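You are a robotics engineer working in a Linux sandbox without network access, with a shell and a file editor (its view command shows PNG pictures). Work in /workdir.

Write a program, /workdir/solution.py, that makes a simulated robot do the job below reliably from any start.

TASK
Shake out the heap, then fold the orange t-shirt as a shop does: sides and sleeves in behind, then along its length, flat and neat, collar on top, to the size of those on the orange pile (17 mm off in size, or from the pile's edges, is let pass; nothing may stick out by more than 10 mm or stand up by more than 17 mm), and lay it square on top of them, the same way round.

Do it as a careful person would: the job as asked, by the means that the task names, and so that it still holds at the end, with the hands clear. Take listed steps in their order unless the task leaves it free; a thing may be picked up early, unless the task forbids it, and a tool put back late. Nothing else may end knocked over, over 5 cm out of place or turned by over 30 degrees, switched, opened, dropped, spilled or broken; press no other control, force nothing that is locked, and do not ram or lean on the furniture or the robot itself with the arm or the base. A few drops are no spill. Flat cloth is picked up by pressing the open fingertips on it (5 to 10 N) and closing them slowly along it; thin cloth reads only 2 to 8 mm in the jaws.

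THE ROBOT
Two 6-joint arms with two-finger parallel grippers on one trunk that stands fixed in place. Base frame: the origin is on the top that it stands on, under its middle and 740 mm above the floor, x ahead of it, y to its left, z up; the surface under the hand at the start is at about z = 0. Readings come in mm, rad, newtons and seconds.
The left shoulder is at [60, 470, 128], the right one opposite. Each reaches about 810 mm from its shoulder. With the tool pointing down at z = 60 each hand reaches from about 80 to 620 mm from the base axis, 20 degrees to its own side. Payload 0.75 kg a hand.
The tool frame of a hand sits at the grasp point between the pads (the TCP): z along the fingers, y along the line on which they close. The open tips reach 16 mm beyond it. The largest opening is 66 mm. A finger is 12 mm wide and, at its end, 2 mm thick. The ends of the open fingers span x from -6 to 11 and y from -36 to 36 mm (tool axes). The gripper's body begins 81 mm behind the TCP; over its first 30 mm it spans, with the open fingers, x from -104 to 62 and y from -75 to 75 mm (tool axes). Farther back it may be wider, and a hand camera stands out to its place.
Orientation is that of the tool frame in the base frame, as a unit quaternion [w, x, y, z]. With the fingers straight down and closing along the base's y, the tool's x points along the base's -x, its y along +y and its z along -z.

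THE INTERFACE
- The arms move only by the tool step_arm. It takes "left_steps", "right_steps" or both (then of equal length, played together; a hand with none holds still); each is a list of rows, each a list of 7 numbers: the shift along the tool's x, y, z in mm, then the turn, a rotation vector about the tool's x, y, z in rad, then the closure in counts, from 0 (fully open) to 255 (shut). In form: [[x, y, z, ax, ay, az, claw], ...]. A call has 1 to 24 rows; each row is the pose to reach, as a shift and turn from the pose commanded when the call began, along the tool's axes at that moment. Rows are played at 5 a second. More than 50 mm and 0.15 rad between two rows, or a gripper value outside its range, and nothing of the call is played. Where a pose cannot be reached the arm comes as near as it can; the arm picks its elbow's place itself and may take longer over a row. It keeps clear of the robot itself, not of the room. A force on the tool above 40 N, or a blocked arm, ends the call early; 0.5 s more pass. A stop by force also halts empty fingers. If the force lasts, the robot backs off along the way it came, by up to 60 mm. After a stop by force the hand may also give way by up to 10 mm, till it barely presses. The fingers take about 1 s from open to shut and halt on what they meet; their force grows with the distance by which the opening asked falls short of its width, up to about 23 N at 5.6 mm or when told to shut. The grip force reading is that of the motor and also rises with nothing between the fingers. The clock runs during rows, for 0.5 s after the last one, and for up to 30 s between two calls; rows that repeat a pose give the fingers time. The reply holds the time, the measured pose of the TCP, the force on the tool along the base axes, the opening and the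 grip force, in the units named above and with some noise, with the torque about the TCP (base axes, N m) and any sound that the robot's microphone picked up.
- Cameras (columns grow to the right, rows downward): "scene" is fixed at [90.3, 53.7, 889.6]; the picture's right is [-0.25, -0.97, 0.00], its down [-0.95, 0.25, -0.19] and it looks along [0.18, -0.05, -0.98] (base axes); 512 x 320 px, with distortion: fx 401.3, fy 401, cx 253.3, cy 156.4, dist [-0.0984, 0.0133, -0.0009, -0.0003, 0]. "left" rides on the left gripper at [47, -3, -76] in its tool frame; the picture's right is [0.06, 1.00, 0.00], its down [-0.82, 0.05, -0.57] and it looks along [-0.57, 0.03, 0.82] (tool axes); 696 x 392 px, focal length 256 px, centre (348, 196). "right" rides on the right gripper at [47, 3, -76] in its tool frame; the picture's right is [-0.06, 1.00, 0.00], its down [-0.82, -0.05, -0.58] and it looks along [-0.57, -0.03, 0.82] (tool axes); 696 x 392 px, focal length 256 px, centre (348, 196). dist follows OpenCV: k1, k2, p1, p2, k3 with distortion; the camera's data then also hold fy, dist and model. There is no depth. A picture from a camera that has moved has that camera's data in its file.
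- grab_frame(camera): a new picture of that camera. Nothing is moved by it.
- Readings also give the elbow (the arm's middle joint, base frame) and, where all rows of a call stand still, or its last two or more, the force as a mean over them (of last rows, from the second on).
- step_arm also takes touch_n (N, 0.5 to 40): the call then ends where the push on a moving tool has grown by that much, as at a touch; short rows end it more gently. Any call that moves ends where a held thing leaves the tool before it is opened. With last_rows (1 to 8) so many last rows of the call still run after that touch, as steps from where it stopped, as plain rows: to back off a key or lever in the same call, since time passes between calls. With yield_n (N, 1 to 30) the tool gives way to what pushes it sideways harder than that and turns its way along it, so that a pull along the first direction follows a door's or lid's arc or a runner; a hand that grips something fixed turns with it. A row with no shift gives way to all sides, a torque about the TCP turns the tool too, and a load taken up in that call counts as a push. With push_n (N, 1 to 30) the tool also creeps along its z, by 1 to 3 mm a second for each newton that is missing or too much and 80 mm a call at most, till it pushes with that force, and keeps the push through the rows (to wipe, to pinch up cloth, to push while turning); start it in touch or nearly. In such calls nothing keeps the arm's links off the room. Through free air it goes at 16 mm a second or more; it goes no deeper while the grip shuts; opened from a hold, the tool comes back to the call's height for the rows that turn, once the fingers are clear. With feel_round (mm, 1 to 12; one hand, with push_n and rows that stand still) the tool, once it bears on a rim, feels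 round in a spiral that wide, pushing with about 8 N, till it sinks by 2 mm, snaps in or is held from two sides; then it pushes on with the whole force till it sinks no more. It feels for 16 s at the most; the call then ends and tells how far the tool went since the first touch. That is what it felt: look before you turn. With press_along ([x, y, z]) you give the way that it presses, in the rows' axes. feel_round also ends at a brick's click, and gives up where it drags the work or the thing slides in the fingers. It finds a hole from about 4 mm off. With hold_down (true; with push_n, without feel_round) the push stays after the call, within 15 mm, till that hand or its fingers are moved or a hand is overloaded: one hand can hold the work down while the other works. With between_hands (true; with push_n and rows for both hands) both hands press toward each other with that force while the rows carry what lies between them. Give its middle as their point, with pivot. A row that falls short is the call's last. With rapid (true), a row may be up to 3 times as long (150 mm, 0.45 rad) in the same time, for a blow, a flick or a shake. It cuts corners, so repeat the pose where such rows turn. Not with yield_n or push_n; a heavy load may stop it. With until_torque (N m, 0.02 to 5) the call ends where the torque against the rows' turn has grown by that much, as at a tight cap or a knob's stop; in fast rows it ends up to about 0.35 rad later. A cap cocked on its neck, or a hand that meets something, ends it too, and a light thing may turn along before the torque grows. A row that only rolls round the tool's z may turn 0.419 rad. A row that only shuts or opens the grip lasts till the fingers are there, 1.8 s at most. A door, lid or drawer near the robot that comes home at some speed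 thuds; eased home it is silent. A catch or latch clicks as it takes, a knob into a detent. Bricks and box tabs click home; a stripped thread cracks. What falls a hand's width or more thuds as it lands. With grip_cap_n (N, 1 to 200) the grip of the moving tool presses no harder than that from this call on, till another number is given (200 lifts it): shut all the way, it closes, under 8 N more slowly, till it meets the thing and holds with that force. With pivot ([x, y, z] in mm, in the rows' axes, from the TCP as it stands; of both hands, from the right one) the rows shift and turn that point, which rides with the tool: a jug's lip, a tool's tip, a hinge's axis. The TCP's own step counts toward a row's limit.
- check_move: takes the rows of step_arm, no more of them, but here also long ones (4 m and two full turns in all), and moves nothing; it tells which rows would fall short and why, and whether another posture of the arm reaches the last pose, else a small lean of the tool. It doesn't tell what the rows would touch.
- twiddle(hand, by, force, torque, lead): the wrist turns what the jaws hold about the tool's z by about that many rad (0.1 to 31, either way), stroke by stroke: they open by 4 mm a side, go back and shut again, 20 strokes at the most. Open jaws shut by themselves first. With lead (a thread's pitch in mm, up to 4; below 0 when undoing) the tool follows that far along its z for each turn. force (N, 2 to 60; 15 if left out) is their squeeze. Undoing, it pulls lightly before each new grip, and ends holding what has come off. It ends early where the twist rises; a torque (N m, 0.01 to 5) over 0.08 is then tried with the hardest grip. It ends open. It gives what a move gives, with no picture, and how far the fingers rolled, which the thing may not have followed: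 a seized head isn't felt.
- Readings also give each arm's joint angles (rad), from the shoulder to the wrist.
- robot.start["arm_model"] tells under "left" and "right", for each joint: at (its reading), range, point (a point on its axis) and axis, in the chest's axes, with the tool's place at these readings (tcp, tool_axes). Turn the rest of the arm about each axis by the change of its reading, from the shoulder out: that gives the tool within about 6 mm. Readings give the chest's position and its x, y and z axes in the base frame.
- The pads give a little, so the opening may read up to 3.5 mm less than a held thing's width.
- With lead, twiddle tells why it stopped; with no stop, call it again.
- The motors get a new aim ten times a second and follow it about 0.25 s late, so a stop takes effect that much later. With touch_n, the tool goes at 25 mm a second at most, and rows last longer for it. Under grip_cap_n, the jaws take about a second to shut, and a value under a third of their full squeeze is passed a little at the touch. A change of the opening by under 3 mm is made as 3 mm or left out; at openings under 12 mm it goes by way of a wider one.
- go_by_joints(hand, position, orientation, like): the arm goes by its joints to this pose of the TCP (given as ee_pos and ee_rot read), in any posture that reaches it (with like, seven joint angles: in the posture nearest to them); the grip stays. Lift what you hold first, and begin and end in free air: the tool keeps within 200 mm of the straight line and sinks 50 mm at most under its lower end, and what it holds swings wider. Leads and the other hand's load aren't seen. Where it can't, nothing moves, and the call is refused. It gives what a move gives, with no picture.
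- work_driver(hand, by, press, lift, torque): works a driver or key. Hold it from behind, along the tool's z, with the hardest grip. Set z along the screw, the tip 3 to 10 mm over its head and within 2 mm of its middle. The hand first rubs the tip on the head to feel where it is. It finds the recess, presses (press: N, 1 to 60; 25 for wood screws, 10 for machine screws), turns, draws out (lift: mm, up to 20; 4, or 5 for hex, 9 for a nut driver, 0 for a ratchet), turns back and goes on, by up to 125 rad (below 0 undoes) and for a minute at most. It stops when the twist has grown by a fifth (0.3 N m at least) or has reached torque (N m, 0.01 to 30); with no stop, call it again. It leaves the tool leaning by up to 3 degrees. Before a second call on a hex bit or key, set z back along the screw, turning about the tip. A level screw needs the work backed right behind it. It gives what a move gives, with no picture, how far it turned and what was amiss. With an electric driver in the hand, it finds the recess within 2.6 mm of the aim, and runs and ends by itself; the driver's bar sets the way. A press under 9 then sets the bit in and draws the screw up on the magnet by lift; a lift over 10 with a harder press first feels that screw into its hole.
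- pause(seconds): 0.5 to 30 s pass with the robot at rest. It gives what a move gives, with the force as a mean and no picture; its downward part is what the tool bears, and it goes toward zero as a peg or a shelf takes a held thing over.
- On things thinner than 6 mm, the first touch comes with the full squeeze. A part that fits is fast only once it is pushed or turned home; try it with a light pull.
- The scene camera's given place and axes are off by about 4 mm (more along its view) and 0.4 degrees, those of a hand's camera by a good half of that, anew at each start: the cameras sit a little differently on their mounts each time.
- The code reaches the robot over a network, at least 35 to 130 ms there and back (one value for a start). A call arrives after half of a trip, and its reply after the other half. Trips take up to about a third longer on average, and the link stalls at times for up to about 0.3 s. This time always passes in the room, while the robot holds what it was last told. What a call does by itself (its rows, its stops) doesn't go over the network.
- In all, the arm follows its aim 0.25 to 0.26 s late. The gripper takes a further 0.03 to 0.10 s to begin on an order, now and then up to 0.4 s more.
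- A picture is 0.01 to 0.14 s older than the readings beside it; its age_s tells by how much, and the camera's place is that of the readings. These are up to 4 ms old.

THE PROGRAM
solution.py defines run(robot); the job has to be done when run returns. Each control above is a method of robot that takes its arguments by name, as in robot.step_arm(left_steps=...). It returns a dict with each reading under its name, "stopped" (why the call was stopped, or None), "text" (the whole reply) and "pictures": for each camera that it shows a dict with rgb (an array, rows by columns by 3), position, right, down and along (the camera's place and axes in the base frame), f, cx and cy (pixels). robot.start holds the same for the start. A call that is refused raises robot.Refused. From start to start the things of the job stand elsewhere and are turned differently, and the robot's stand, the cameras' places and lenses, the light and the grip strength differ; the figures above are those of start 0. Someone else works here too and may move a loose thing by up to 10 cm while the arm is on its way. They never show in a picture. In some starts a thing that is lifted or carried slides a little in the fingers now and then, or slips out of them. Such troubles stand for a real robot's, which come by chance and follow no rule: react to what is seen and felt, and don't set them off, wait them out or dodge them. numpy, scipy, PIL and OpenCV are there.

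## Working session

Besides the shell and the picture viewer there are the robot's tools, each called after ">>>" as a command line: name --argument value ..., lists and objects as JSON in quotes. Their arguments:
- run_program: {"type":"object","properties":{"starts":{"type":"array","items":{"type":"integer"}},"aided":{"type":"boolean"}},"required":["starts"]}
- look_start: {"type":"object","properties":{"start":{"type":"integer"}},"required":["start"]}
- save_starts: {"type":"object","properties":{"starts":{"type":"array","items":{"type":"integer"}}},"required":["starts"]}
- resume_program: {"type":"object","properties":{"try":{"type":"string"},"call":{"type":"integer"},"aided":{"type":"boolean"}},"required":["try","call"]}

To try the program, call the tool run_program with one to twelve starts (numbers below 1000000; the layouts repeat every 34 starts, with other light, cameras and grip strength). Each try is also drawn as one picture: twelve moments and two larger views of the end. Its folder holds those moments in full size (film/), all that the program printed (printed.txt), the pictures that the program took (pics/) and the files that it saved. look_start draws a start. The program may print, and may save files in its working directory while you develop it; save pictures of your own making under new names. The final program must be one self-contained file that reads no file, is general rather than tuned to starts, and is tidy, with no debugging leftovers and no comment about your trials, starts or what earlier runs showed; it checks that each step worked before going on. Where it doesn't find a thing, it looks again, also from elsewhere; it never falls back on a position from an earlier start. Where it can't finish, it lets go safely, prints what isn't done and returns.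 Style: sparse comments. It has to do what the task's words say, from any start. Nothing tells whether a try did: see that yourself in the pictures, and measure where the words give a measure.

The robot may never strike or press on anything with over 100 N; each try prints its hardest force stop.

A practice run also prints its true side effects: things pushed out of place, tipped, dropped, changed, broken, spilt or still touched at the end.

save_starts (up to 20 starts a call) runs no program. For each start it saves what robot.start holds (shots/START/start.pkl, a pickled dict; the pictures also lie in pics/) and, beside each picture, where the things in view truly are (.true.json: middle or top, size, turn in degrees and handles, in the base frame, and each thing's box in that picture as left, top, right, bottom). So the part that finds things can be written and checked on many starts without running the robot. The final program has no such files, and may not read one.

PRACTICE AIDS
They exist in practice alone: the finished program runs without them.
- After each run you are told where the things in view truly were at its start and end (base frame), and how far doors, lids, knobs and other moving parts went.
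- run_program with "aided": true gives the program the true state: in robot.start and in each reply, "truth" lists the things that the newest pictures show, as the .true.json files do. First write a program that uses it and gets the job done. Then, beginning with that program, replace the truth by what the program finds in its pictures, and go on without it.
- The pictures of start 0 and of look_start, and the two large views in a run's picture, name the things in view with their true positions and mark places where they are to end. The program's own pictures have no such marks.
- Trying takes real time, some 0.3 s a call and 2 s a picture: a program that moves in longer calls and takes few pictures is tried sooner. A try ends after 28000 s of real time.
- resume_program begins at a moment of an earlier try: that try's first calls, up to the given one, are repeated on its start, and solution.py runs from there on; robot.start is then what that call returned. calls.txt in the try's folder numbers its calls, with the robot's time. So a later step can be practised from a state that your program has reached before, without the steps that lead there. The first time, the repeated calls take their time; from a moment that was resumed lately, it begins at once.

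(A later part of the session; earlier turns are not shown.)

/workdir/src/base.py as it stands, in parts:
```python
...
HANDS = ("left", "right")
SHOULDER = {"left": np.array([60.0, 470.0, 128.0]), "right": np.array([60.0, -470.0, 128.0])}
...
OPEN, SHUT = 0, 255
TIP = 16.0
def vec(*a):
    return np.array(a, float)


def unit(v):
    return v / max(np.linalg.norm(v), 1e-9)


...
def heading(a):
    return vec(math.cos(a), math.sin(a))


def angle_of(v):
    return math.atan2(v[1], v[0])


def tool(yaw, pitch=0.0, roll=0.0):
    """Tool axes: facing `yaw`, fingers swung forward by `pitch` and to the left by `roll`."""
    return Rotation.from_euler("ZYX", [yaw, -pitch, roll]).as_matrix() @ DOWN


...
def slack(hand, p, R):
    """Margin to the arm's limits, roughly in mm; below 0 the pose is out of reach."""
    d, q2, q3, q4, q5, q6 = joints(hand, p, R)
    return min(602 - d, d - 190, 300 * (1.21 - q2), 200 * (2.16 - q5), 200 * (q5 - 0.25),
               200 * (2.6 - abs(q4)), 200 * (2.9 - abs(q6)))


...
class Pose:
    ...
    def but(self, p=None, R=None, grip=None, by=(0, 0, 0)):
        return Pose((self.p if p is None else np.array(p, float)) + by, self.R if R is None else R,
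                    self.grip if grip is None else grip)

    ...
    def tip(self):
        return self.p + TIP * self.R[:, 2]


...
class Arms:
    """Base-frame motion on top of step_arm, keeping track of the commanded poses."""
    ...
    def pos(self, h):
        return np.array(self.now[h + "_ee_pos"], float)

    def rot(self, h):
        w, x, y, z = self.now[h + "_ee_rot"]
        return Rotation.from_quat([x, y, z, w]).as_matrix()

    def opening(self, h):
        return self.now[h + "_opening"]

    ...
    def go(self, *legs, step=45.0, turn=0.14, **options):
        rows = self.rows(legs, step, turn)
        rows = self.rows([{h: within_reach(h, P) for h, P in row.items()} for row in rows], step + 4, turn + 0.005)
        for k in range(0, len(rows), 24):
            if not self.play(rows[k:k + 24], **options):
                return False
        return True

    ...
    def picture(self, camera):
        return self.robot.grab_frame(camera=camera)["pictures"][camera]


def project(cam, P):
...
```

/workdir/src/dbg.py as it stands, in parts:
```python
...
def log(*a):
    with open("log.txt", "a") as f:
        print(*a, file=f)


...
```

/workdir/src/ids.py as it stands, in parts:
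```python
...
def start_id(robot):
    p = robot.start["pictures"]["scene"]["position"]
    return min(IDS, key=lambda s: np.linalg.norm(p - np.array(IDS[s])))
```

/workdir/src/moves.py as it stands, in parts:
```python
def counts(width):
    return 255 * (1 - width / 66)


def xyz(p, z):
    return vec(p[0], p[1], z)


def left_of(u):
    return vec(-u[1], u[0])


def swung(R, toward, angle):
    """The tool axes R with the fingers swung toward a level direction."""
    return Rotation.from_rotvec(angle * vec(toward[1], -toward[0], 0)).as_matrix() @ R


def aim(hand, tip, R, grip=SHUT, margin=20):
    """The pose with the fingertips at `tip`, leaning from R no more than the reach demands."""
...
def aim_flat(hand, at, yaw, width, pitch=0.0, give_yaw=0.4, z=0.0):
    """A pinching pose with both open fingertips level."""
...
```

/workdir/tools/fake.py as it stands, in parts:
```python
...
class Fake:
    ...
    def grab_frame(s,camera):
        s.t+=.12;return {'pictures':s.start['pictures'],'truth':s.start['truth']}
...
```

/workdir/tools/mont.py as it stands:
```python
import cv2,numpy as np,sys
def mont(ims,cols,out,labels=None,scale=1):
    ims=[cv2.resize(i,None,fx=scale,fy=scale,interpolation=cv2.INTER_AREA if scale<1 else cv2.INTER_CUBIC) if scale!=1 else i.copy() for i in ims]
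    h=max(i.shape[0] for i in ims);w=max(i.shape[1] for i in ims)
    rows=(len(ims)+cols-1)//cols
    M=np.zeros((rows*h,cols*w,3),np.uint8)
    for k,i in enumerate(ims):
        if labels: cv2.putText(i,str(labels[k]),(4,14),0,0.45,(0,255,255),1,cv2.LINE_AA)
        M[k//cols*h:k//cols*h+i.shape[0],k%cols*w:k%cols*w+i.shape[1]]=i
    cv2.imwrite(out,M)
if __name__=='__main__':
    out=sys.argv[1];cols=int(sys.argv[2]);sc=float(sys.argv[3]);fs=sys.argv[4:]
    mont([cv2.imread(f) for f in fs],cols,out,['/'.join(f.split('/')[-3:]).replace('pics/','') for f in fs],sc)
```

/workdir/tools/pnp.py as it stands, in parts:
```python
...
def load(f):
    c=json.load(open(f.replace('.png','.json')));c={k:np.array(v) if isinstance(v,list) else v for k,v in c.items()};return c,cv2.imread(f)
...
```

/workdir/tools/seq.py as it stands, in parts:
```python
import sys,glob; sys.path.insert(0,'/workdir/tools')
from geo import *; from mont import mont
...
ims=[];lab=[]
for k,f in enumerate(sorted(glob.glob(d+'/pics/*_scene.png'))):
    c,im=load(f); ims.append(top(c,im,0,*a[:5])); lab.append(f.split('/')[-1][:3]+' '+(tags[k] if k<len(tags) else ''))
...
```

View /workdir/view/a.png

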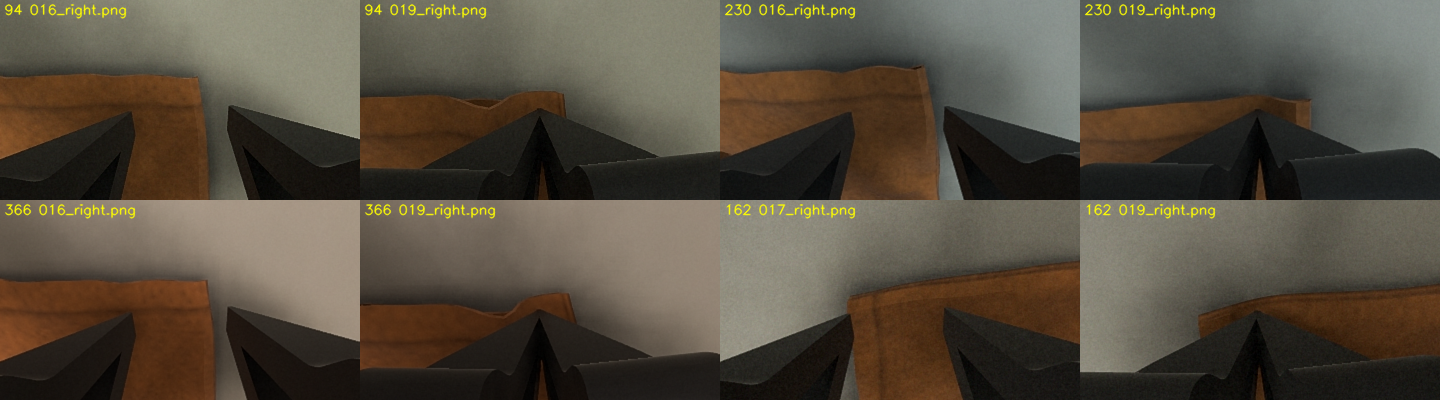

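```bash
cd /workdir; python3 - <<'E'
import json,glob,re,numpy as np,pickle
from scipy.spatial.transform import Rotation as Ro
st=pickle.load(open('shots/60/start.pkl','rb'))
am=st['arm_model']; print(am['left'].keys() if isinstance(am['left'],dict) else type(am['left'])); print(am['left'])
r=json.loads(open('runs/011_start298/data.jsonl').readline()); print({k:v for k,v in r.items() if k not in('truth','cmd')})
E
sed -n 1,12p runs/011_start298/calls.txt | cut -c1-200
```

```text
dict_keys(['at', 'range', 'point', 'axis', 'slides', 'tcp', 'tool_axes'])
{'at': [0.62727, -0.20036, 0.0, 1.41546, 0.0, 1.93592, 0.62779], 'range': [[-3.05433, 3.05433], [-1.81514, 1.22173], [0.0, 0.0], [0.03491, 3.10669], [-3.05433, 3.05433], [-1.8326, 2.19911], [-3.05433, 3.05433]], 'point': [[60.0, 470.0, -48.0], [60.0, 470.0, 0.0], [60.0, 470.0, 0.0], [58.9, 470.8, 305.9], [210.7, 360.8, 375.5], [286.6, 305.7, 410.4], [285.8, 306.3, 305.6]], 'axis': [[0.0, 0.0, -1.0], [0.5869, 0.8097, 0.0], [0.0, 0.0, 0.0], [0.5869, 0.8097, 0.0], [-0.759, 0.5501, -0.3483], [0.5869, 0.8097, -0.0001], [0.0076, -0.0054, 1.0]], 'slides': [False, False, False, False, False, False, False], 'tcp': [285.2, 306.8, 210.6], 'tool_axes': [[-1.0, -0.0014, 0.0068], [-0.0013, 1.0, 0.0054], [-0.0068, 0.0054, -1.0]]}
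{'stopped': None, 'time': 4.2, 'left_ee_pos': [253.9, 278.1, 27.9], 'left_ee_rot': [0.141, 0.414, 0.897, -0.061], 'left_force': [1.2, -0.9, 4.0], 'left_wrist_torque': [0.18, 0.12, -0.06], 'left_opening': 45.0, 'left_finger_force': 0.0, 'left_joint angles': [0.764, -0.183, 0.0, 2.557, 0.051, 0.463, -0.143], 'left_elbow': [63.0, 466.9, 434.1], 'right_ee_pos': [311.3, 60.1, 20.1], 'right_ee_rot': [-0.091, 0.786, -0.601, -0.11], 'right_force': [1.4, 1.6, 3.1], 'right_wrist_torque': [-0.18, 0.02, 0.08], 'right_opening': 46.4, 'right_finger_force': 0.0, 'right_joint angles': [1.063, 0.796, 0.0, 1.059, 0.216, 1.084, -0.855], 'right_elbow': [183.9, -246.0, 296.1], "left joints allow a turn about the tool's z of": [2.793, -3.142], "right joints allow a turn about the tool's z of": [3.84, -2.094], 'chest position': [-0.1, 0.1, 128.0], 'chest axes': [[1.0, 0.0, 0.0], [0.0, 1.0, 0.0], [0.0, 0.0, 1.0]], 'moved': ['left', 'right']}
1 4.2 s step_arm
2 6.8 s step_arm
3 8.0 s step_arm
4 9.0 s step_arm
5 12.1 s step_arm
6 13.9 s step_arm
7 14.0 s grab_frame
8 17.0 s step_arm
9 17.1 s grab_frame
10 20.4 s step_arm
11 20.5 s grab_frame
12 20.6 s grab_frame
```

```bash
cd /workdir; cat > tools/lagfit.py <<'E'
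import json,glob,re,sys,numpy as np
SH={'left':np.array([60,470,128.]),'right':np.array([60,-470,128.])}
rows=[]
for d in sorted(glob.glob(sys.argv[1])):
    L=[l for l in open(d+'/log.txt') if l.startswith('[t')]
    D=[json.loads(l) for l in open(d+'/data.jsonl')]
    txt=open(d+'/log.txt').read().split('[t=')[1:]
    seg={'left':0,'right':0}
    for l,r,t in zip(L,D,txt):
        for h in r['moved']:
            if 'push_n' in l or r['stopped'] or 'out of reach' in t: seg[h]+=1; continue
            p=np.array(r[h+'_ee_pos']);c=np.array(r['cmd'][h][0]);rad=p-SH[h];u=rad[:2]/np.linalg.norm(rad[:2]);w=np.array([-u[1],u[0]])
            F=np.array(r[h+'_force']);T=np.array(r[h+'_wrist_torque'])
            rows.append(((d,h,seg[h]),np.linalg.norm(rad[:2])/600,rad[2]/600,(p-c)[2],F[2],F[:2]@u,T[:2]@w,(p-c)[:2]@u,(p-c)[:2]@w,F[:2]@w,T[2]))
keys=[r[0] for r in rows];X=np.array([r[1:] for r in rows]);r,z,ez,Fz,Fr,Tw,er,ew,Fw,Tz=X.T
print(len(X))
def demean(A):
    A=A.copy()
    for k in set(keys):
        m=np.array([q==k for q in keys]);A[m]-=A[m].mean(0)
    return A
for name,A in (('Fz r2',np.c_[Fz*r*r]),('Fz,r2',np.c_[Fz,Fz*r*r]),('+r',np.c_[Fz,Fz*r*r,r*r]),('+Fr',np.c_[Fz,Fz*r*r,r*r,Fr*r,Fr*r*z]),('+T',np.c_[Fz,Fz*r*r,r*r,Fr*r,Fr*r*z,Tw*r,Tw])):
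    a=demean(A);b=demean(ez[:,None])[:,0];c=np.linalg.lstsq(a,b,rcond=None)[0];print(name,c.round(2),'res',(b-a@c).std().round(2),'of',b.std().round(2))
    m=np.array([k[2]==0 for k in keys]);print('   first seg offset',(ez-A@c)[m].mean().round(1),(ez-A@c)[m].std().round(1))
c=np.linalg.lstsq(np.c_[Fw*r*r,Tz*r],ew,rcond=None)[0];print('tangential',c,(ew-np.c_[Fw*r*r,Tz*r]@c).std(),ew.std())
print('radial',er.mean(),er.std())
E
python3 tools/lagfit.py 'runs/011_*'
```

```text
357
Fz r2 [1.93] res 8.57 of 9.39
   first seg offset 0.4 3.4
Fz,r2 [-0.97  3.38] res 8.37 of 9.39
   first seg offset 1.2 5.4
+r [-0.52  2.64 -9.55] res 8.12 of 9.39
   first seg offset 6.5 1.2
+Fr [ 0.63  3.09 -9.63 -1.34 -5.96] res 4.73 of 9.39
   first seg offset 2.2 1.5
+T [  0.75   2.49 -10.72  -1.39  -5.44  28.08 -14.25] res 4.67 of 9.39
   first seg offset 2.6 1.3
tangential [0.96677074 3.59336247] 2.770435435619575 2.856413263820958
radial -0.38393953169007383 4.0147745485895925
```

```bash
cd /workdir; cat > src/vision.py <<'E'


class View:
    """One picture read as a map of the table: +1 on orange cloth, -1 off it, 0 where hidden."""

    def __init__(self, cam, z=4.0):
        self.cam, self.z = cam, z
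        rgb = cv2.GaussianBlur(cam["rgb"].astype(np.float32), (0, 0), 0.7) + 3
        warm = np.log(rgb[..., 0] / rgb[..., 2])
        bright = rgb.max(-1)
        lit = bright > 0.45 * np.percentile(bright, 85)
        plain = lit & (warm < 0.5)
        grey = np.median(warm[plain]) if plain.sum() > 500 else 0.1
        self.score = np.clip((warm - grey - 0.45) / 0.25, -1, 1)
        robot = ((bright < 0.36 * np.percentile(bright, 85)) & (self.score < 0.5)).astype(np.uint8)
        robot = cv2.morphologyEx(robot, cv2.MORPH_OPEN, np.ones((3, 3)))
        self.score[cv2.dilate(robot, np.ones((5, 5))) > 0] = 0
        self.rgb, self.grey = rgb, grey

    def at(self, P):
        P = np.asarray(P, float)
        uv = project(self.cam, np.concatenate([P, np.full(P.shape[:-1] + (1,), self.z)], -1)).astype(np.float32)
        uv = uv.reshape(-1, P.shape[-2] if P.ndim > 1 else 1, 2)
        return cv2.remap(self.score, uv, None, cv2.INTER_LINEAR).reshape(P.shape[:-1])

    def rim(self, inside, out, far=120):
        """Where the cloth ends on the way from `inside` along `out`; None if that is not seen."""
        t = np.arange(0, far, 1.0)
        s = self.at(inside + t[:, None] * out)
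        off = np.flatnonzero(np.convolve(s < -0.3, np.ones(6), "valid") == 6)
        on = np.flatnonzero(s[:off[0]] > 0.2) if len(off) else []
        if not len(on) or off[0] - on[-1] > 8:
            return None
        return inside + (on[-1] + off[0]) / 2 * out

    def edge(self, inside, out, half, far=120):
        """A straight piece of outline as (point, outward normal, scatter), sought across +-half."""
        along = left_of(out)
        found = [self.rim(inside + s * along, out, far) for s in np.linspace(-half, half, 21)]
        found = np.array([p - inside for p in found if p is not None]).reshape(-1, 2)
        if len(found) < 8:
            return None
        s, d = found @ along, found @ out
        i, j = np.triu_indices(len(s), 3)
        slope = np.median((d[j] - d[i]) / (s[j] - s[i]))
        level = np.median(d - slope * s)
        return inside + level * out, unit(out - slope * along), np.percentile(abs(d - slope * s - level), 80)


def patch(centre, radius, res=2.0, turn=0.0):
    k = np.arange(-radius, radius + res / 2, res)
    u = heading(turn)
    return centre + k[:, None, None] * u + k[None, :, None] * left_of(u)


def shift_between(wide, close, centre, guess, reach=26, radius=70):
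    """How far from its place in `wide` the outline round `centre` lies in `close`."""
    known = wide.at(patch(centre, radius))
    d2 = ((patch(centre, radius) - centre) ** 2).sum(-1)
    known = (known * np.exp(-d2 / (2 * 36.0**2))).astype(np.float32)
    shifts = patch(vec(0, 0), reach)
    best = None
    for turn in (0, -0.05, 0.05, -0.1, 0.1):
        seen = close.at(patch(centre + guess, radius + reach, turn=turn))
        fit = cv2.matchTemplate(seen, known, cv2.TM_CCORR) - 0.5 * cv2.matchTemplate(abs(seen), abs(known), cv2.TM_CCORR) * 2
        fit = fit / abs(known).sum() - 4e-5 * (shifts**2).sum(-1) - 0.6 * turn**2
        k = np.unravel_index(fit.argmax(), fit.shape)
        if best is None or fit[k] > best[0]:
            best = fit[k], guess + shifts[k][0] * heading(turn) + shifts[k][1] * left_of(heading(turn))
    return best[1], -best[0]
E
cat > tools/lib.py <<'E'
import sys,glob,json,numpy as np,cv2,types
sys.path.insert(0,'/workdir/tools')
from mont import mont
def build(*names):
    S=types.ModuleType('S'); exec(''.join(open(f'/workdir/src/{n}.py').read() for n in names),S.__dict__); S.log=lambda *a:None; return S
def cam(p):
    c=json.load(open(p.replace('.png','.json')))
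    for k in ('position','right','down','along'): c[k]=np.array(c[k],float)
    c['rgb']=cv2.imread(p)[...,::-1].copy(); return c
E
python3 - <<'E'
import sys; sys.path.insert(0,'tools')
from lib import *
import time
S=build('base','moves','vision')
ims=[];lab=[]
for s in (60,94,128,162,196,230,264,298,332,366,400,434):
    d=f'runs/011_start{s}'
    sc=sorted(glob.glob(d+'/pics/*_scene.png'))[3]; hc=sorted(glob.glob(d+'/pics/*_right.png'))[2]
    L=open(d+'/log.txt').read().split('== S1 dropped')[0].split('truth ')[-1]
    H=np.array(eval(L.split(' ')[0])[0][:2],float)
    W=S.View(cam(sc));C=S.View(cam(hc))
    t=time.time();dd,e=S.shift_between(W,C,H,np.zeros(2));print(s,dd.round(1),round(e,3),round(time.time()-t,3),round(W.grey,2),round(C.grey,2))
    a=W.at(S.patch(H,80,1));b=C.at(S.patch(H+dd,80,1))
    im=(np.dstack([b,b,a])*127+127).astype(np.uint8)[::-1,::-1].copy();cv2.circle(im,(80,80),2,(0,255,0),-1)
    ims.append(im);lab.append(str(s))
mont(ims,6,'view/a.png',lab)
E
```

```text
60 [ 2. -4.] 0.004 0.024 0.11 0.21
94 [ 4. -6.] 0.003 0.009 0.19 0.16
128 [ 14.9 -22.8] 0.036 0.007 0.0 0.04
162 [  0. -14.] 0.01 0.008 0.2 0.14
196 [ 10. -14.] 0.014 0.008 0.13 0.13
230 [ 15.4 -12.8] 0.022 0.008 0.07 -0.02
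264 [  9.3 -14.5] 0.017 0.008 0.01 0.09
298 [  3.4 -12.2] 0.013 0.008 0.08 0.12
332 [ 4. -6.] 0.003 0.008 0.16 0.07
366 [ 5.6 -8.3] 0.008 0.008 0.03 0.23
400 [ 10. -12.] 0.012 0.008 0.09 0.23
434 [ 10. -18.] 0.018 0.009 0.17 0.11
```

View /workdir/view/a.png

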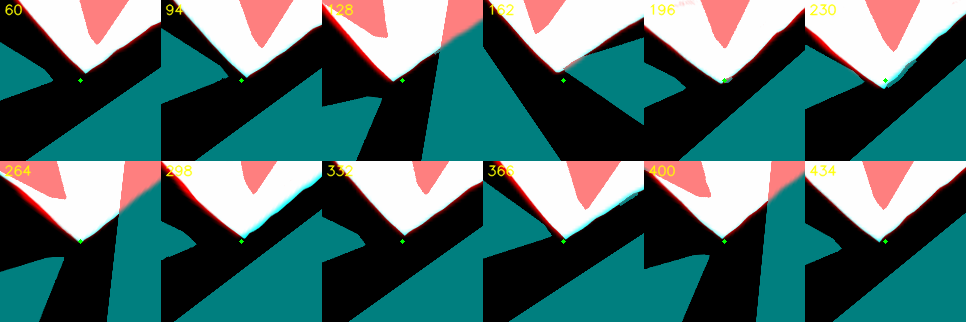

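```bash
cd /workdir; sed -i 's/reach=26, radius=70/reach=34, radius=70/; s/ - 0.5 \* cv2.matchTemplate(abs(seen), abs(known), cv2.TM_CCORR) \* 2/ - cv2.matchTemplate(abs(seen), abs(known), cv2.TM_CCORR)/; s/4e-5 \* (shifts/2e-5 * (shifts/' src/vision.py
cat > src/grip.py <<'E'


def turned(v, angle):
    return heading(angle_of(v) + angle) * np.linalg.norm(v)


def grip_axes(inward, facing, lean, pitch=0.0):
    """Jaws closing along `inward`, the fingers leaning that way; facing is +1 or -1."""
    return swung(tool(angle_of(inward) - facing * math.pi / 2, pitch), inward, lean)


def scoop_pose(hand, low_tip, inward, facing, lean, width):
    """Open jaws with the outer fingertip on the table at `low_tip`; gives (margin, pose)."""
    options = []
    for skew in (0, -0.12, 0.12, -0.24, 0.24):
        for pitch in np.arange(-0.7, 0.71, 0.1):
            R = grip_axes(turned(inward, skew), facing, lean, pitch)
            pose = Pose(xyz(low_tip, 0) + facing * width / 2 * R[:, 1] - TIP * R[:, 2], R, counts(width))
            s = min(slack(hand, pose.p + (*(25 * inward), -15), R), slack(hand, pose.p + (0, 0, 45), R))
            options.append((min(s, 22) - 30 * abs(skew) - 14 * abs(pitch), pose))
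    return max(options, key=lambda o: o[0])


def tip_now(A, hand):
    return A.pos(hand) + TIP * A.rot(hand)[:, 2]


def softness(hand, p):
    """How far the arm yields to an upward push there, in mm per N."""
    return 0.8 + 2.4 * (np.linalg.norm(p[:2] - SHOULDER[hand][:2]) / 600) ** 2


def descend(A, poses, height=30, over=100):
    A.go({h: aim(h, P.tip + (0, 0, over), P.R, P.grip) for h, P in poses.items()},
         {h: P.but(by=(0, 0, height + 20)) for h, P in poses.items()},
         {h: P.but(by=(0, 0, height)) for h, P in poses.items()})
    for h in poses:
        log("    resync", h, round(A.pos(h)[2] - 3 - A.cmd[h].p[2]))
        A.cmd[h].p[2] = A.pos(h)[2] - 3


def touch_down(A, poses, force):
    """Sets the fingertips on the table at these poses with about that force."""
    free = {h: np.clip(A.now[h + "_force"][2], 2, 5) for h in poses}
    aimed = {h: P.but(by=(*np.clip(A.cmd[h].p - A.pos(h), -6, 6)[:2], 0)) for h, P in poses.items()}
    A.go({h: P.but(by=(0, 0, 14)) for h, P in aimed.items()},
         {h: P.but(by=(0, 0, -6 - force * softness(h, P.p))) for h, P in aimed.items()}, step=16)
    for _ in range(2):
        lack = {h: force + free[h] - A.now[h + "_force"][2] for h in poses}
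        if all(-3.5 < v < 1.5 for v in lack.values()):
            break
        A.go({h: A.cmd[h].but(by=(0, 0, -np.clip(lack[h] * softness(h, A.cmd[h].p), -6, 10))) for h in poses})


def shut(A, ends, rows=6, first=0.0):
    """Shuts the jaws while the fingertips go to `ends` (shifts by hand)."""
    legs = [{h: A.cmd[h].but(by=(*(first * e[:2]), 0)) for h, e in ends.items()}] if first else []
    done = {h: A.cmd[h].but(grip=SHUT, by=e) for h, e in ends.items()}
    if not A.go(*legs, {**done, "n": rows}, {h: P.but(by=(0, 0, 1)) for h, P in done.items()}):
        A.go({**{h: A.cmd[h].but(grip=SHUT, by=(0, 0, -6)) for h in ends}, "n": 3})


def rise(A, hands, height):
    A.go({h: aim(h, xyz(A.cmd[h].tip, height), A.cmd[h].R, A.cmd[h].grip, 8) for h in hands})
    return [h for h in hands if A.opening(h) < 1.2]


def release(A, outward, width=26):
    opened = {h: A.cmd[h].but(grip=counts(width), by=(*(2 * d), 0)) for h, d in outward.items()}
    clear = {h: opened[h].but(by=(*(32 * d), 12)) for h, d in outward.items()}
    A.go({**opened, "n": 2}, {**clear, "n": 2},
         {h: aim(h, clear[h].tip + (*(15 * d), 90), clear[h].R, clear[h].grip) for h, d in outward.items()})


def settle(A, tips, tries=1):
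    """Brings the measured fingertips to these places."""
    for _ in range(tries):
        A.go({**{h: A.cmd[h].but(by=np.clip(p - tip_now(A, h), -30, 30)) for h, p in tips.items()}, "n": 2})
E
cat > src/exp6.py <<'E'


PARK = {"left": Pose((330, 640, 260), tool(-0.3), OPEN), "right": Pose((330, -440, 260), tool(0.3), OPEN)}
PILE = [vec(36, -200), heading(-0.05)]
X, Y = vec(1, 0), vec(0, 1)
#         lean width force depth first
SCOOPS = [(0.15, 44, 4, 14, 0), (0.35, 44, 4, 14, 0), (0.6, 44, 3, 14, 0.8), (0.35, 60, 4, 16, 0),
          (0.6, 32, 3, 16, 0.9), (0.8, 40, 3, 16, 0.9), (0.5, 56, 6, 20, 0), (0.25, 34, 2, 14, 0.8)]


def shirt(A):
    t = [t for t in A.now["truth"] if t["name"] == "orange t-shirt"]
    if not t:
        t = [t for t in A.robot.grab_frame(camera="scene")["truth"] if t["name"] == "orange t-shirt"]
    return np.array(t[0]["own_corners"] + [t[0]["neck"]], float)


def snap(A, tag, *cams):
    log("==", tag)
    view = View(A.picture("scene"))
    for cam in cams:
        A.picture(cam)
    for t in A.now["truth"]:
        if t["name"].startswith("folded") and t["centre"][2] > 30:
            PILE[:] = np.array(t["centre"][:2]), heading(math.radians(t["yaw"]) + math.pi / 2)
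    return view


def locate(A, h, wide, p, n, edges):
    close = View(A.picture(h))
    if wide is not None and h not in edges:
        d, misfit = shift_between(wide, close, p, OFFSET[h])
        OFFSET[h] = d
        q = p + d
    else:
        q = edges.get(h, p + OFFSET[h])
    e = close.edge(q + 22 * n, -n, 10, 60)
    log("    align", h, np.round(q - p), "rim", e and round((e[0] - q) @ n, 1))
    return e[0] if e and abs((e[0] - q) @ n) < (8 if wide is not None and h not in edges else 30) else q


OFFSET = {h: vec(0, 0) for h in HANDS}
COUNT = [0]


def scoop(A, wide, sites, kinds, lift=40, tries=3):
    """sites: hand -> (edge point, inward, facing). Gives the edge points in the arm's own frame."""
    todo, edges = list(sites), {}
    for k in range(tries):
        kind = {h: SCOOPS[kinds[k % len(kinds)] % len(SCOOPS)] if not isinstance(kinds[0], tuple) else kinds[k % len(kinds)] for h in todo}
        lean, width, force, depth, first = kind[todo[0]]

        def poses():
            out = {}
            for h in todo:
                p, n, f = sites[h]
                m, out[h] = scoop_pose(h, edges.get(h, p + OFFSET[h]) - 8 * n, n, f, lean, width)
                if m < 0:
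                    log("no reach scoop", h, round(m))
            return out
        descend(A, poses(), 26, 90 if k == 0 else 50)
        for h in todo:
            edges[h] = locate(A, h, wide, *sites[h][:2], edges)
        touch_down(A, poses(), force)
        for h in todo:
            A.picture(h)
        ends = {h: xyz(sites[h][1] * np.clip((edges[h] - tip_now(A, h)[:2]) @ sites[h][1] + depth, -15, 25), -width / 2 * math.sin(lean)) for h in todo}
        shut(A, ends, 6, first)
        missed = rise(A, todo, lift)
        for h in todo:
            A.picture(h)
            log("SCOOP", h, kind[h], "op", A.opening(h), "shift", round(ends[h][:2] @ sites[h][1]))
        todo = missed
        if not todo:
            return edges
    return None


def pinch(A, wide, sites, kind, lift=40):
    width, force, rows, roll = kind
    edges = {}

    def poses():
        out = {}
        for h, (p, n, f) in sites.items():
            P = aim_flat(h, edges.get(h, p + OFFSET[h]) + 15 * n, angle_of(n), width, 0.1, 0.2)
            out[h] = P.but(R=P.R @ Rotation.from_rotvec([roll, 0, 0]).as_matrix())
        return out
    descend(A, poses(), 26, 80)
    for h in sites:
        edges[h] = locate(A, h, wide, *sites[h][:2], {} if wide is not None else {h: sites[h][0] + OFFSET[h]})
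    touch_down(A, poses(), force)
    for h in sites:
        A.picture(h)
    shut(A, {h: xyz(1.5 * sites[h][1], 0) for h in sites}, rows)
    missed = rise(A, list(sites), lift)
    for h in sites:
        A.picture(h)
        log("PINCH", h, kind, "op", A.opening(h))
    return None if missed else edges


def stretch(A, limit=415):
    for _ in range(6):
        u = unit((tip_now(A, "left") - tip_now(A, "right"))[:2])
        gap = np.linalg.norm((tip_now(A, "left") - tip_now(A, "right"))[:2])
        pull = (np.array(A.now["right_force"][:2]) - np.array(A.now["left_force"][:2])) @ u / 2
        log("    stretch", round(gap), round(np.linalg.norm((A.cmd["left"].tip - A.cmd["right"].tip)[:2])), round(pull, 1))
        if (pull > 4.5 and _) or gap > limit:
            break
        k = 9 if gap < 350 else 5
        A.go({"left": A.cmd["left"].but(by=(*(k * u), 0)), "right": A.cmd["right"].but(by=(*(-k * u), 0))})
    return np.linalg.norm((A.cmd["left"].tip - A.cmd["right"].tip)[:2])


def run(robot):
    A = Arms(robot)
    sid = start_id(robot)
    k = [60, 94, 128, 162, 196, 230, 264, 298, 332, 366, 400, 434].index(sid)
    tilt = [0.75, 0.5, 0.75, 0.5, 0.25, 0.75, 0.5, 0.75, 0.5, 0.25, 0.75, 0.5][k]
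    lay_tilt = [0, 0, 0.2, 0.2][k % 4]
    PINCHES = [(66, 6, 10, 0), (66, 10, 10, 0), (45, 6, 8, 0), (66, 3, 10, 0), (66, 15, 10, 0), (45, 10, 8, 0)]
    by_pinch = k % 3 == 2
    twist = [0, 0.4][(k // 2) % 2]
    low = [(120, 70, 34), (130, 88, 46)][(k // 3) % 2]
    log(sid, "tilt", tilt, lay_tilt, "pinch", by_pinch, "twist", twist, "low", low)
    truth = robot.start["truth"][0]
    c = np.array(truth["centre"][:2])
    th = angle_of(np.array(truth["neck"][:2]) - c)
    M = np.array([heading(th), heading(th + math.pi / 2)]).T
    P = {"right": aim_flat("right", c + M @ vec(78, -78), th + 2.4, 45, 0.3, 0.3),
         "left": aim_flat("left", c + M @ vec(-78, 70), th - 0.3, 45, 0.3, 0.3)}
    descend(A, P, 30, 150)
    for h in HANDS:
        A.picture(h)
    touch_down(A, P, 5)
    shut(A, {h: vec(2, 0, 0) for h in HANDS}, 5)
    if rise(A, HANDS, 70):
        return log("missed cuffs")
    u = heading(0.35)

    def pair(c, sep, z, lean=0.0):
        return {h: aim(h, xyz(c + s * sep / 2 * left_of(u), z), swung(tool(0.35 - s * 1.5, 0.6), -u, lean))
                for h, s in (("left", 1), ("right", -1))}
    hem = vec(215, -47)
    top = pair(vec(300, 20), 460, 410)
    A.go(pair(vec(290, 130), 300, 260), pair(vec(300, 60), 380, 400), top)
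    down = {h: top[h].but(by=(0, 0, -70)) for h in HANDS}
    A.go(down, top, down, top, top, step=140, turn=0.4, rapid=True)
    z1 = 160
    reach = math.sqrt(295**2 - z1**2)
    A.go(pair(hem - 15 * u, 460, 350), pair(hem - 5 * u, 460, 315), pair(hem + 0.55 * reach * u, 460, 0.4 * 300 + 0.6 * z1),
         pair(hem + reach * u, 460, z1))
    A.go({"right": A.cmd["right"].but(grip=OPEN, by=(0, -3, 3))}, {"right": aim("right", vec(380, -250, 240), tool(0.6), OPEN)})
    wide = snap(A, "S1 dropped")
    K = shirt(A)[:, :2]
    v = unit(K[1] - K[0])
    e = wide.edge(K[0] + 45 * v + 30 * left_of(v), -left_of(v), 30, 70)
    n = -e[1]
    side = wide.rim(e[0] + 14 * n, left_of(n), 90)
    p = side - 14 * n - 16 * left_of(n)
    log("H0", K[0], "site", p.round(), n.round(2))
    A.go({"right": aim("right", vec(230, 0, 200), grip_axes(n, 1, 0.4), OPEN)})
    if not scoop(A, wide, {"right": (p, n, 1)}, [k, k + 3, k + 5], tries=4):
        return log("missed H")

    def hang(xh, yh, zh, xs, zs, lean=0.0, pitch=0.3, D=312):
        dy = math.sqrt(D**2 - (zs - zh)**2 - (xs - xh)**2)
        return {"right": aim("right", vec(xh, yh, zh), swung(grip_axes(Y, 1, 0.5 + pitch), X, lean), SHUT, 30),
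                "left": aim("left", vec(xs, yh + dy, zs), swung(tool(-math.pi / 2, pitch), X, lean), SHUT, 30)}
    zh = 450 + 110 * min(tilt, 0.5)
    top = hang(340, -90, zh, 340, zh + 312 * math.sin(0.27 - tilt), 0, 0.5)
    A.go(hang(260, -45, 220, 380, 260, D=295), top)
    legs = [{h: top[h].but(by=(s * 50, 0, -10)) for h in HANDS} for s in (-1, 1, -1, 1)] + [top]
    down = {h: top[h].but(by=(0, 0, -90)) for h in HANDS}
    A.go(*legs, down, top, down, top, top, step=140, turn=0.4, rapid=True)
    snap(A, "hung by side")
    x0, cx, dz = 590, 320, 312 * math.sin(0.27 - lay_tilt)
    z0 = 425 + 150 * lay_tilt
    legs = [hang(x0, -45, z0, x0, z0 + dz, 0.5)]
    for t in np.linspace(0.1, 1, 7):
        s = t ** 0.85
        legs.append(hang(x0 + (cx - 143 - x0) * s, -45, (z0 - 20) * (1 - t) + 14, x0 + (cx - 235 - x0) * s,
                         (z0 - 20 + dz) * (1 - t) + 14, 0.5 * (1 - t), 0.3 * (1 - t), 312 - 8 * t))
    A.go(*legs)
    release(A, {"right": -Y, "left": unit(vec(-0.5, 1))})
    A.go(PARK)
    wide = snap(A, "flat")
    K = shirt(A)[:, :2]

    def line_sites(wide, inside, u):
        a, b = wide.rim(inside, -u, 300), wide.rim(inside, u, 330)
        if a is None or b is None:
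            log("rim unseen", a, b)
            K = shirt(A)[:, :2]
            a = inside + (((K[0] + K[1]) / 2 - inside) @ u) * u if a is None else a
            b = inside + ((K[4] - inside) @ u) * u if b is None else b
        log("line", a.round(), b.round(), round(np.linalg.norm(b - a)))
        return {"right": (a, u, 1), "left": (b, -u, -1)}

    def body_side(wide):
        K = shirt(A)[:, :2]
        v = unit(K[1] - K[0])
        e = wide.edge(K[1] + 110 * left_of(v) - 40 * v, v, 85, 90)
        log("far side", e)
        return e[0], e[1], left_of(e[1])
    q, v, u = body_side(wide)
    sites = line_sites(wide, q - (308 - 68) * v, u)
    for j in range(2):
        got = pinch(A, wide if j == 0 else None, sites, PINCHES[(k + 3 * j + (k // 6) * j) % 6], 30)
        if got and j == 0:
            stretch(A)
        A.go({h: A.cmd[h].but(p=xyz(A.cmd[h].p, 22)) for h in HANDS}, {h: A.cmd[h].but(p=xyz(A.cmd[h].p, 24), grip=counts(40)) for h in HANDS},
             {h: A.cmd[h].but(p=xyz(A.cmd[h].p, 80), grip=counts(40)) for h in HANDS})
    A.go(PARK)
    wide = snap(A, "after lab")

    def take_line(wide, sites, first):
        if by_pinch:
            got = pinch(A, wide, sites, (66, 8, 10, 0))
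            if got:
                return got, True
            A.go({h: A.cmd[h].but(p=xyz(A.cmd[h].p, 24)) for h in HANDS}, {h: A.cmd[h].but(p=xyz(A.cmd[h].p, 26), grip=counts(40)) for h in HANDS},
                 {h: A.cmd[h].but(p=xyz(A.cmd[h].p, 80), grip=counts(40)) for h in HANDS})
            wide = None
        return scoop(A, wide, sites, [first, first + 3, first + 5]), False

    def line_pose(ends, u, body, s, z, pinched, sw):
        out = {}
        for h, n, f in (("right", u, 1), ("left", -u, -1)):
            R = tool(angle_of(n), 0.3) if pinched else grip_axes(n, f, 0.7)
            out[h] = aim(h, xyz(ends[h] + (s[h] if isinstance(s, dict) else s) * body, z), swung(R, body, sw))
        return out

    def lay_under(ends, u, body, pinched, *first):
        sw = 0.4 if pinched else twist
        A.go(*first, *[line_pose(ends, u, body, s, z, pinched, sw * (1 - s / 175)) for s, z in
                       ((175, 165), (135, low[0]), (90, low[1]), (45, low[2]), (12, 22))])
        err = {h: ends[h] - tip_now(A, h)[:2] for h in HANDS}
        settle(A, {h: xyz(tip_now(A, h)[:2] + (err[h] @ body - 2) * body, 7) for h in HANDS})
        snap(A, "laid under", "left", "right")
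        release(A, {"right": -u, "left": u}, 34 if pinched else 26)
        A.go(PARK)
    q, v, u = body_side(wide)
    got, pinched = take_line(wide, line_sites(wide, q - 68 * v, u), k + 1)
    if not got:
        return log("missed line 1")
    D = stretch(A)
    xc = 345
    ends = {"right": vec(xc + 87, -35), "left": vec(xc + 87, -35 + D)}
    top = line_pose(ends, Y, -X, 200, 410, pinched, 0)
    A.go(top)
    down = {h: top[h].but(by=(0, 0, -70)) for h in HANDS}
    A.go(down, top, down, top, top, step=140, turn=0.4, rapid=True)
    snap(A, "hung by line")
    if min(A.opening(h) for h in HANDS) < 1.2:
        return log("slipped")
    lay_under(ends, Y, -X, pinched, line_pose(ends, Y, -X, {"right": 300, "left": 355}, 375, pinched, 0),
              line_pose(ends, Y, -X, {"right": 295, "left": 350}, 330, pinched, 0), line_pose(ends, Y, -X, 260, 245, pinched, 0))
    wide = snap(A, "fold 1")
    e = wide.edge(vec(xc + 30, 150), X, 160, 120)
    log("fold edge", e)
    v, u = e[1], left_of(e[1])
    got, pinched = take_line(wide, line_sites(wide, e[0] - 181 * v, u), k + 2)
    if not got:
        return log("missed line 2")
    stretch(A)
    ends = {h: A.cmd[h].tip[:2] + ((got[h] - A.cmd[h].tip[:2]) @ v) * v for h in HANDS}
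    lay_under(ends, u, v, pinched, line_pose(ends, u, v, 60, 110, pinched, 0), line_pose(ends, u, v, 130, 170, pinched, 0))
    wide = snap(A, "fold 2")
    A.go({"left": aim("left", vec(300, 200, 300), tool(0, -0.3), OPEN)})
    A.picture("left")
    A.go({"left": aim("left", vec(360, 200, 300), tool(0, -0.3), OPEN)})
    A.picture("left")
    mid = e[0] - 95 * v
    far, near = wide.edge(mid, v, 150, 150), wide.edge(mid, -v, 150, 150)
    v = unit(far[1] - near[1])
    u = left_of(v)
    mid = (far[0] + near[0]) / 2
    tops = [wide.rim(mid + s * v, u, 330) for s in range(-70, 71, 7)]
    top = max((p - mid) @ u for p in tops if p is not None)
    hem = wide.edge(mid, -u, 70, 300)
    log("strip", round((far[0] - near[0]) @ v), round(top - (hem[0] - mid) @ u), far[2], near[2])
    mid = mid + (top - 219) * u
    a, b = wide.rim(mid, -v, 150), wide.rim(mid, v, 150)
    got = scoop(A, wide, {"right": (a, v, -1), "left": (b, -v, -1)}, [[(0.5, 56, 4, 18, 0), (0.7, 56, 3, 20, 0.8), (0.35, 60, 4, 18, 0)][(k + j) % 3] for j in range(3)])
    if not got:
        return log("missed middle")
    ends = {h: A.cmd[h].tip[:2] + (((got[h] - A.cmd[h].tip[:2]) @ u) - 225) * u + s * 3 * v for h, s in (("left", 1), ("right", -1))}

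    def across(s, z, sw):
        return {h: aim(h, xyz(ends[h] + s * u, z), swung(grip_axes(n, -1, 0.7), u, sw)) for h, n in (("right", v), ("left", -v))}
    A.go(across(225, 255, 0))
    snap(A, "hung by middle")
    A.go(across(235, 225, 0), across(190, 175, 0), across(120, 105, twist / 2), across(50, 48, twist), across(8, 26, twist))
    settle(A, {h: xyz(ends[h], 12) for h in HANDS})
    snap(A, "middle down", "left", "right")
    release(A, {"right": -v, "left": v}, 34)
    A.go(PARK)
    wide = snap(A, "stack")
    A.go({"left": aim("left", vec(300, 80, 260), tool(0, -0.3), OPEN)})
    A.picture("left")
    A.go({"left": aim("left", vec(360, 80, 260), tool(0, -0.3), OPEN)})
    A.picture("left")
    A.go({"left": PARK["left"]})
    mid = (ends["left"] + ends["right"]) / 2 + 100 * u
    fold = wide.edge(mid, -u, 60, 170)
    u = -fold[1]
    v = -left_of(u)
    far, near = wide.edge(fold[0] + 90 * u, v, 60, 150), wide.edge(fold[0] + 90 * u, -v, 60, 150)
    tops = [wide.rim(fold[0] + 100 * u + s * v, u, 200) for s in range(-70, 71, 7)]
    log("stack", round((far[0] - near[0]) @ v), round(max((p - fold[0]) @ u for p in tops if p is not None)))
    p = (far[0] + near[0]) / 2 - 90 * u
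    depth = [20, 35, 50][k % 3]
    got = scoop(A, wide, {"right": (p, u, -1)}, [(0.75, 62, 3, depth, 0.6)])
    if not got:
        return log("missed stack")
    pile, d = PILE
    held = (tip_now(A, "right")[:2] - got["right"]) @ u
    log("pile", pile, d, "held", held)
    A.go({"right": aim("right", xyz(p + 90 * u, 170), grip_axes(u, -1, 0.4))}, {"right": aim("right", xyz(p + 60 * u, 300), grip_axes(u, -1, 0))})
    snap(A, "stack hung")
    end = pile - (114 - held) * d
    A.go({"right": aim("right", xyz(end + 235 * d, 300), grip_axes(d, -1, 0))},
         *[{"right": aim("right", xyz(end + s * d, z), grip_axes(d, -1, 0.8 * (1 - s / 235)))} for s, z in ((235, 265), (190, 220), (120, 155), (50, 98), (10, 76))])
    settle(A, {"right": xyz(end, 62)})
    snap(A, "on pile")
    release(A, {"right": -d}, 40)
    A.go({"right": aim("right", xyz(pile - 20 * d, 300), tool(math.pi / 2, -0.3), OPEN)})
    A.picture("right")
    A.go({"right": aim("right", xyz(pile + 40 * d, 300), tool(math.pi / 2, -0.3), OPEN)})
    A.picture("right")
    A.go(PARK)
    snap(A, "end")
E
cat src/base.py src/dbg.py src/ids.py src/moves.py src/vision.py src/grip.py src/exp6.py > solution.py; cat /tmp/dry5.py
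```

```text
import sys,os,importlib.util,numpy as np
sys.path.insert(0,'/workdir/tools');import fake
os.makedirs('/tmp/fk',exist_ok=True);os.chdir('/tmp/fk')
sp=importlib.util.spec_from_file_location('S','/workdir/solution.py');S=importlib.util.module_from_spec(sp);sp.loader.exec_module(S)
ST={"S1 dropped":[[152,100],[258,-194],[500,-150],[388,270],[480,50]],"laid by side":[[164,-60],[476,-60],[582,250],[58,250],[320,330]],"flap done":[[286,-60],[476,-60],[582,250],[400,250],[320,330]],"dragged":[[286,-60],[476,-60],[582,250],[400,250],[320,80]]}
snap=S.snap;cur=[None]
def sn(A,tag,*c):
    snap(A,tag,*c)
    if tag in ST:cur[0]=np.c_[np.array(ST[tag],float),np.zeros(5)]
S.snap=sn;S.shirt=lambda A:cur[0]
op=S.on_plane
S.on_plane=lambda cam,uv,z:np.c_[np.random.uniform(225,415,999),np.random.uniform(*((165,390) if L!='L2' else (-100,125)),999),np.zeros(999)]
for n in sys.argv[1:]:
    L='L2' if n in('128','196','298','400') else 'L1'
    open('log.txt','w').close();f=fake.Fake(int(n),S);S.run(f)
    T=open('log.txt').read().split('\n')
    print(n,round(f.t),[ (T[i-1][:8],l.strip()) for i,l in enumerate(T) if 'SLACK' in l or 'no reach' in l])
```

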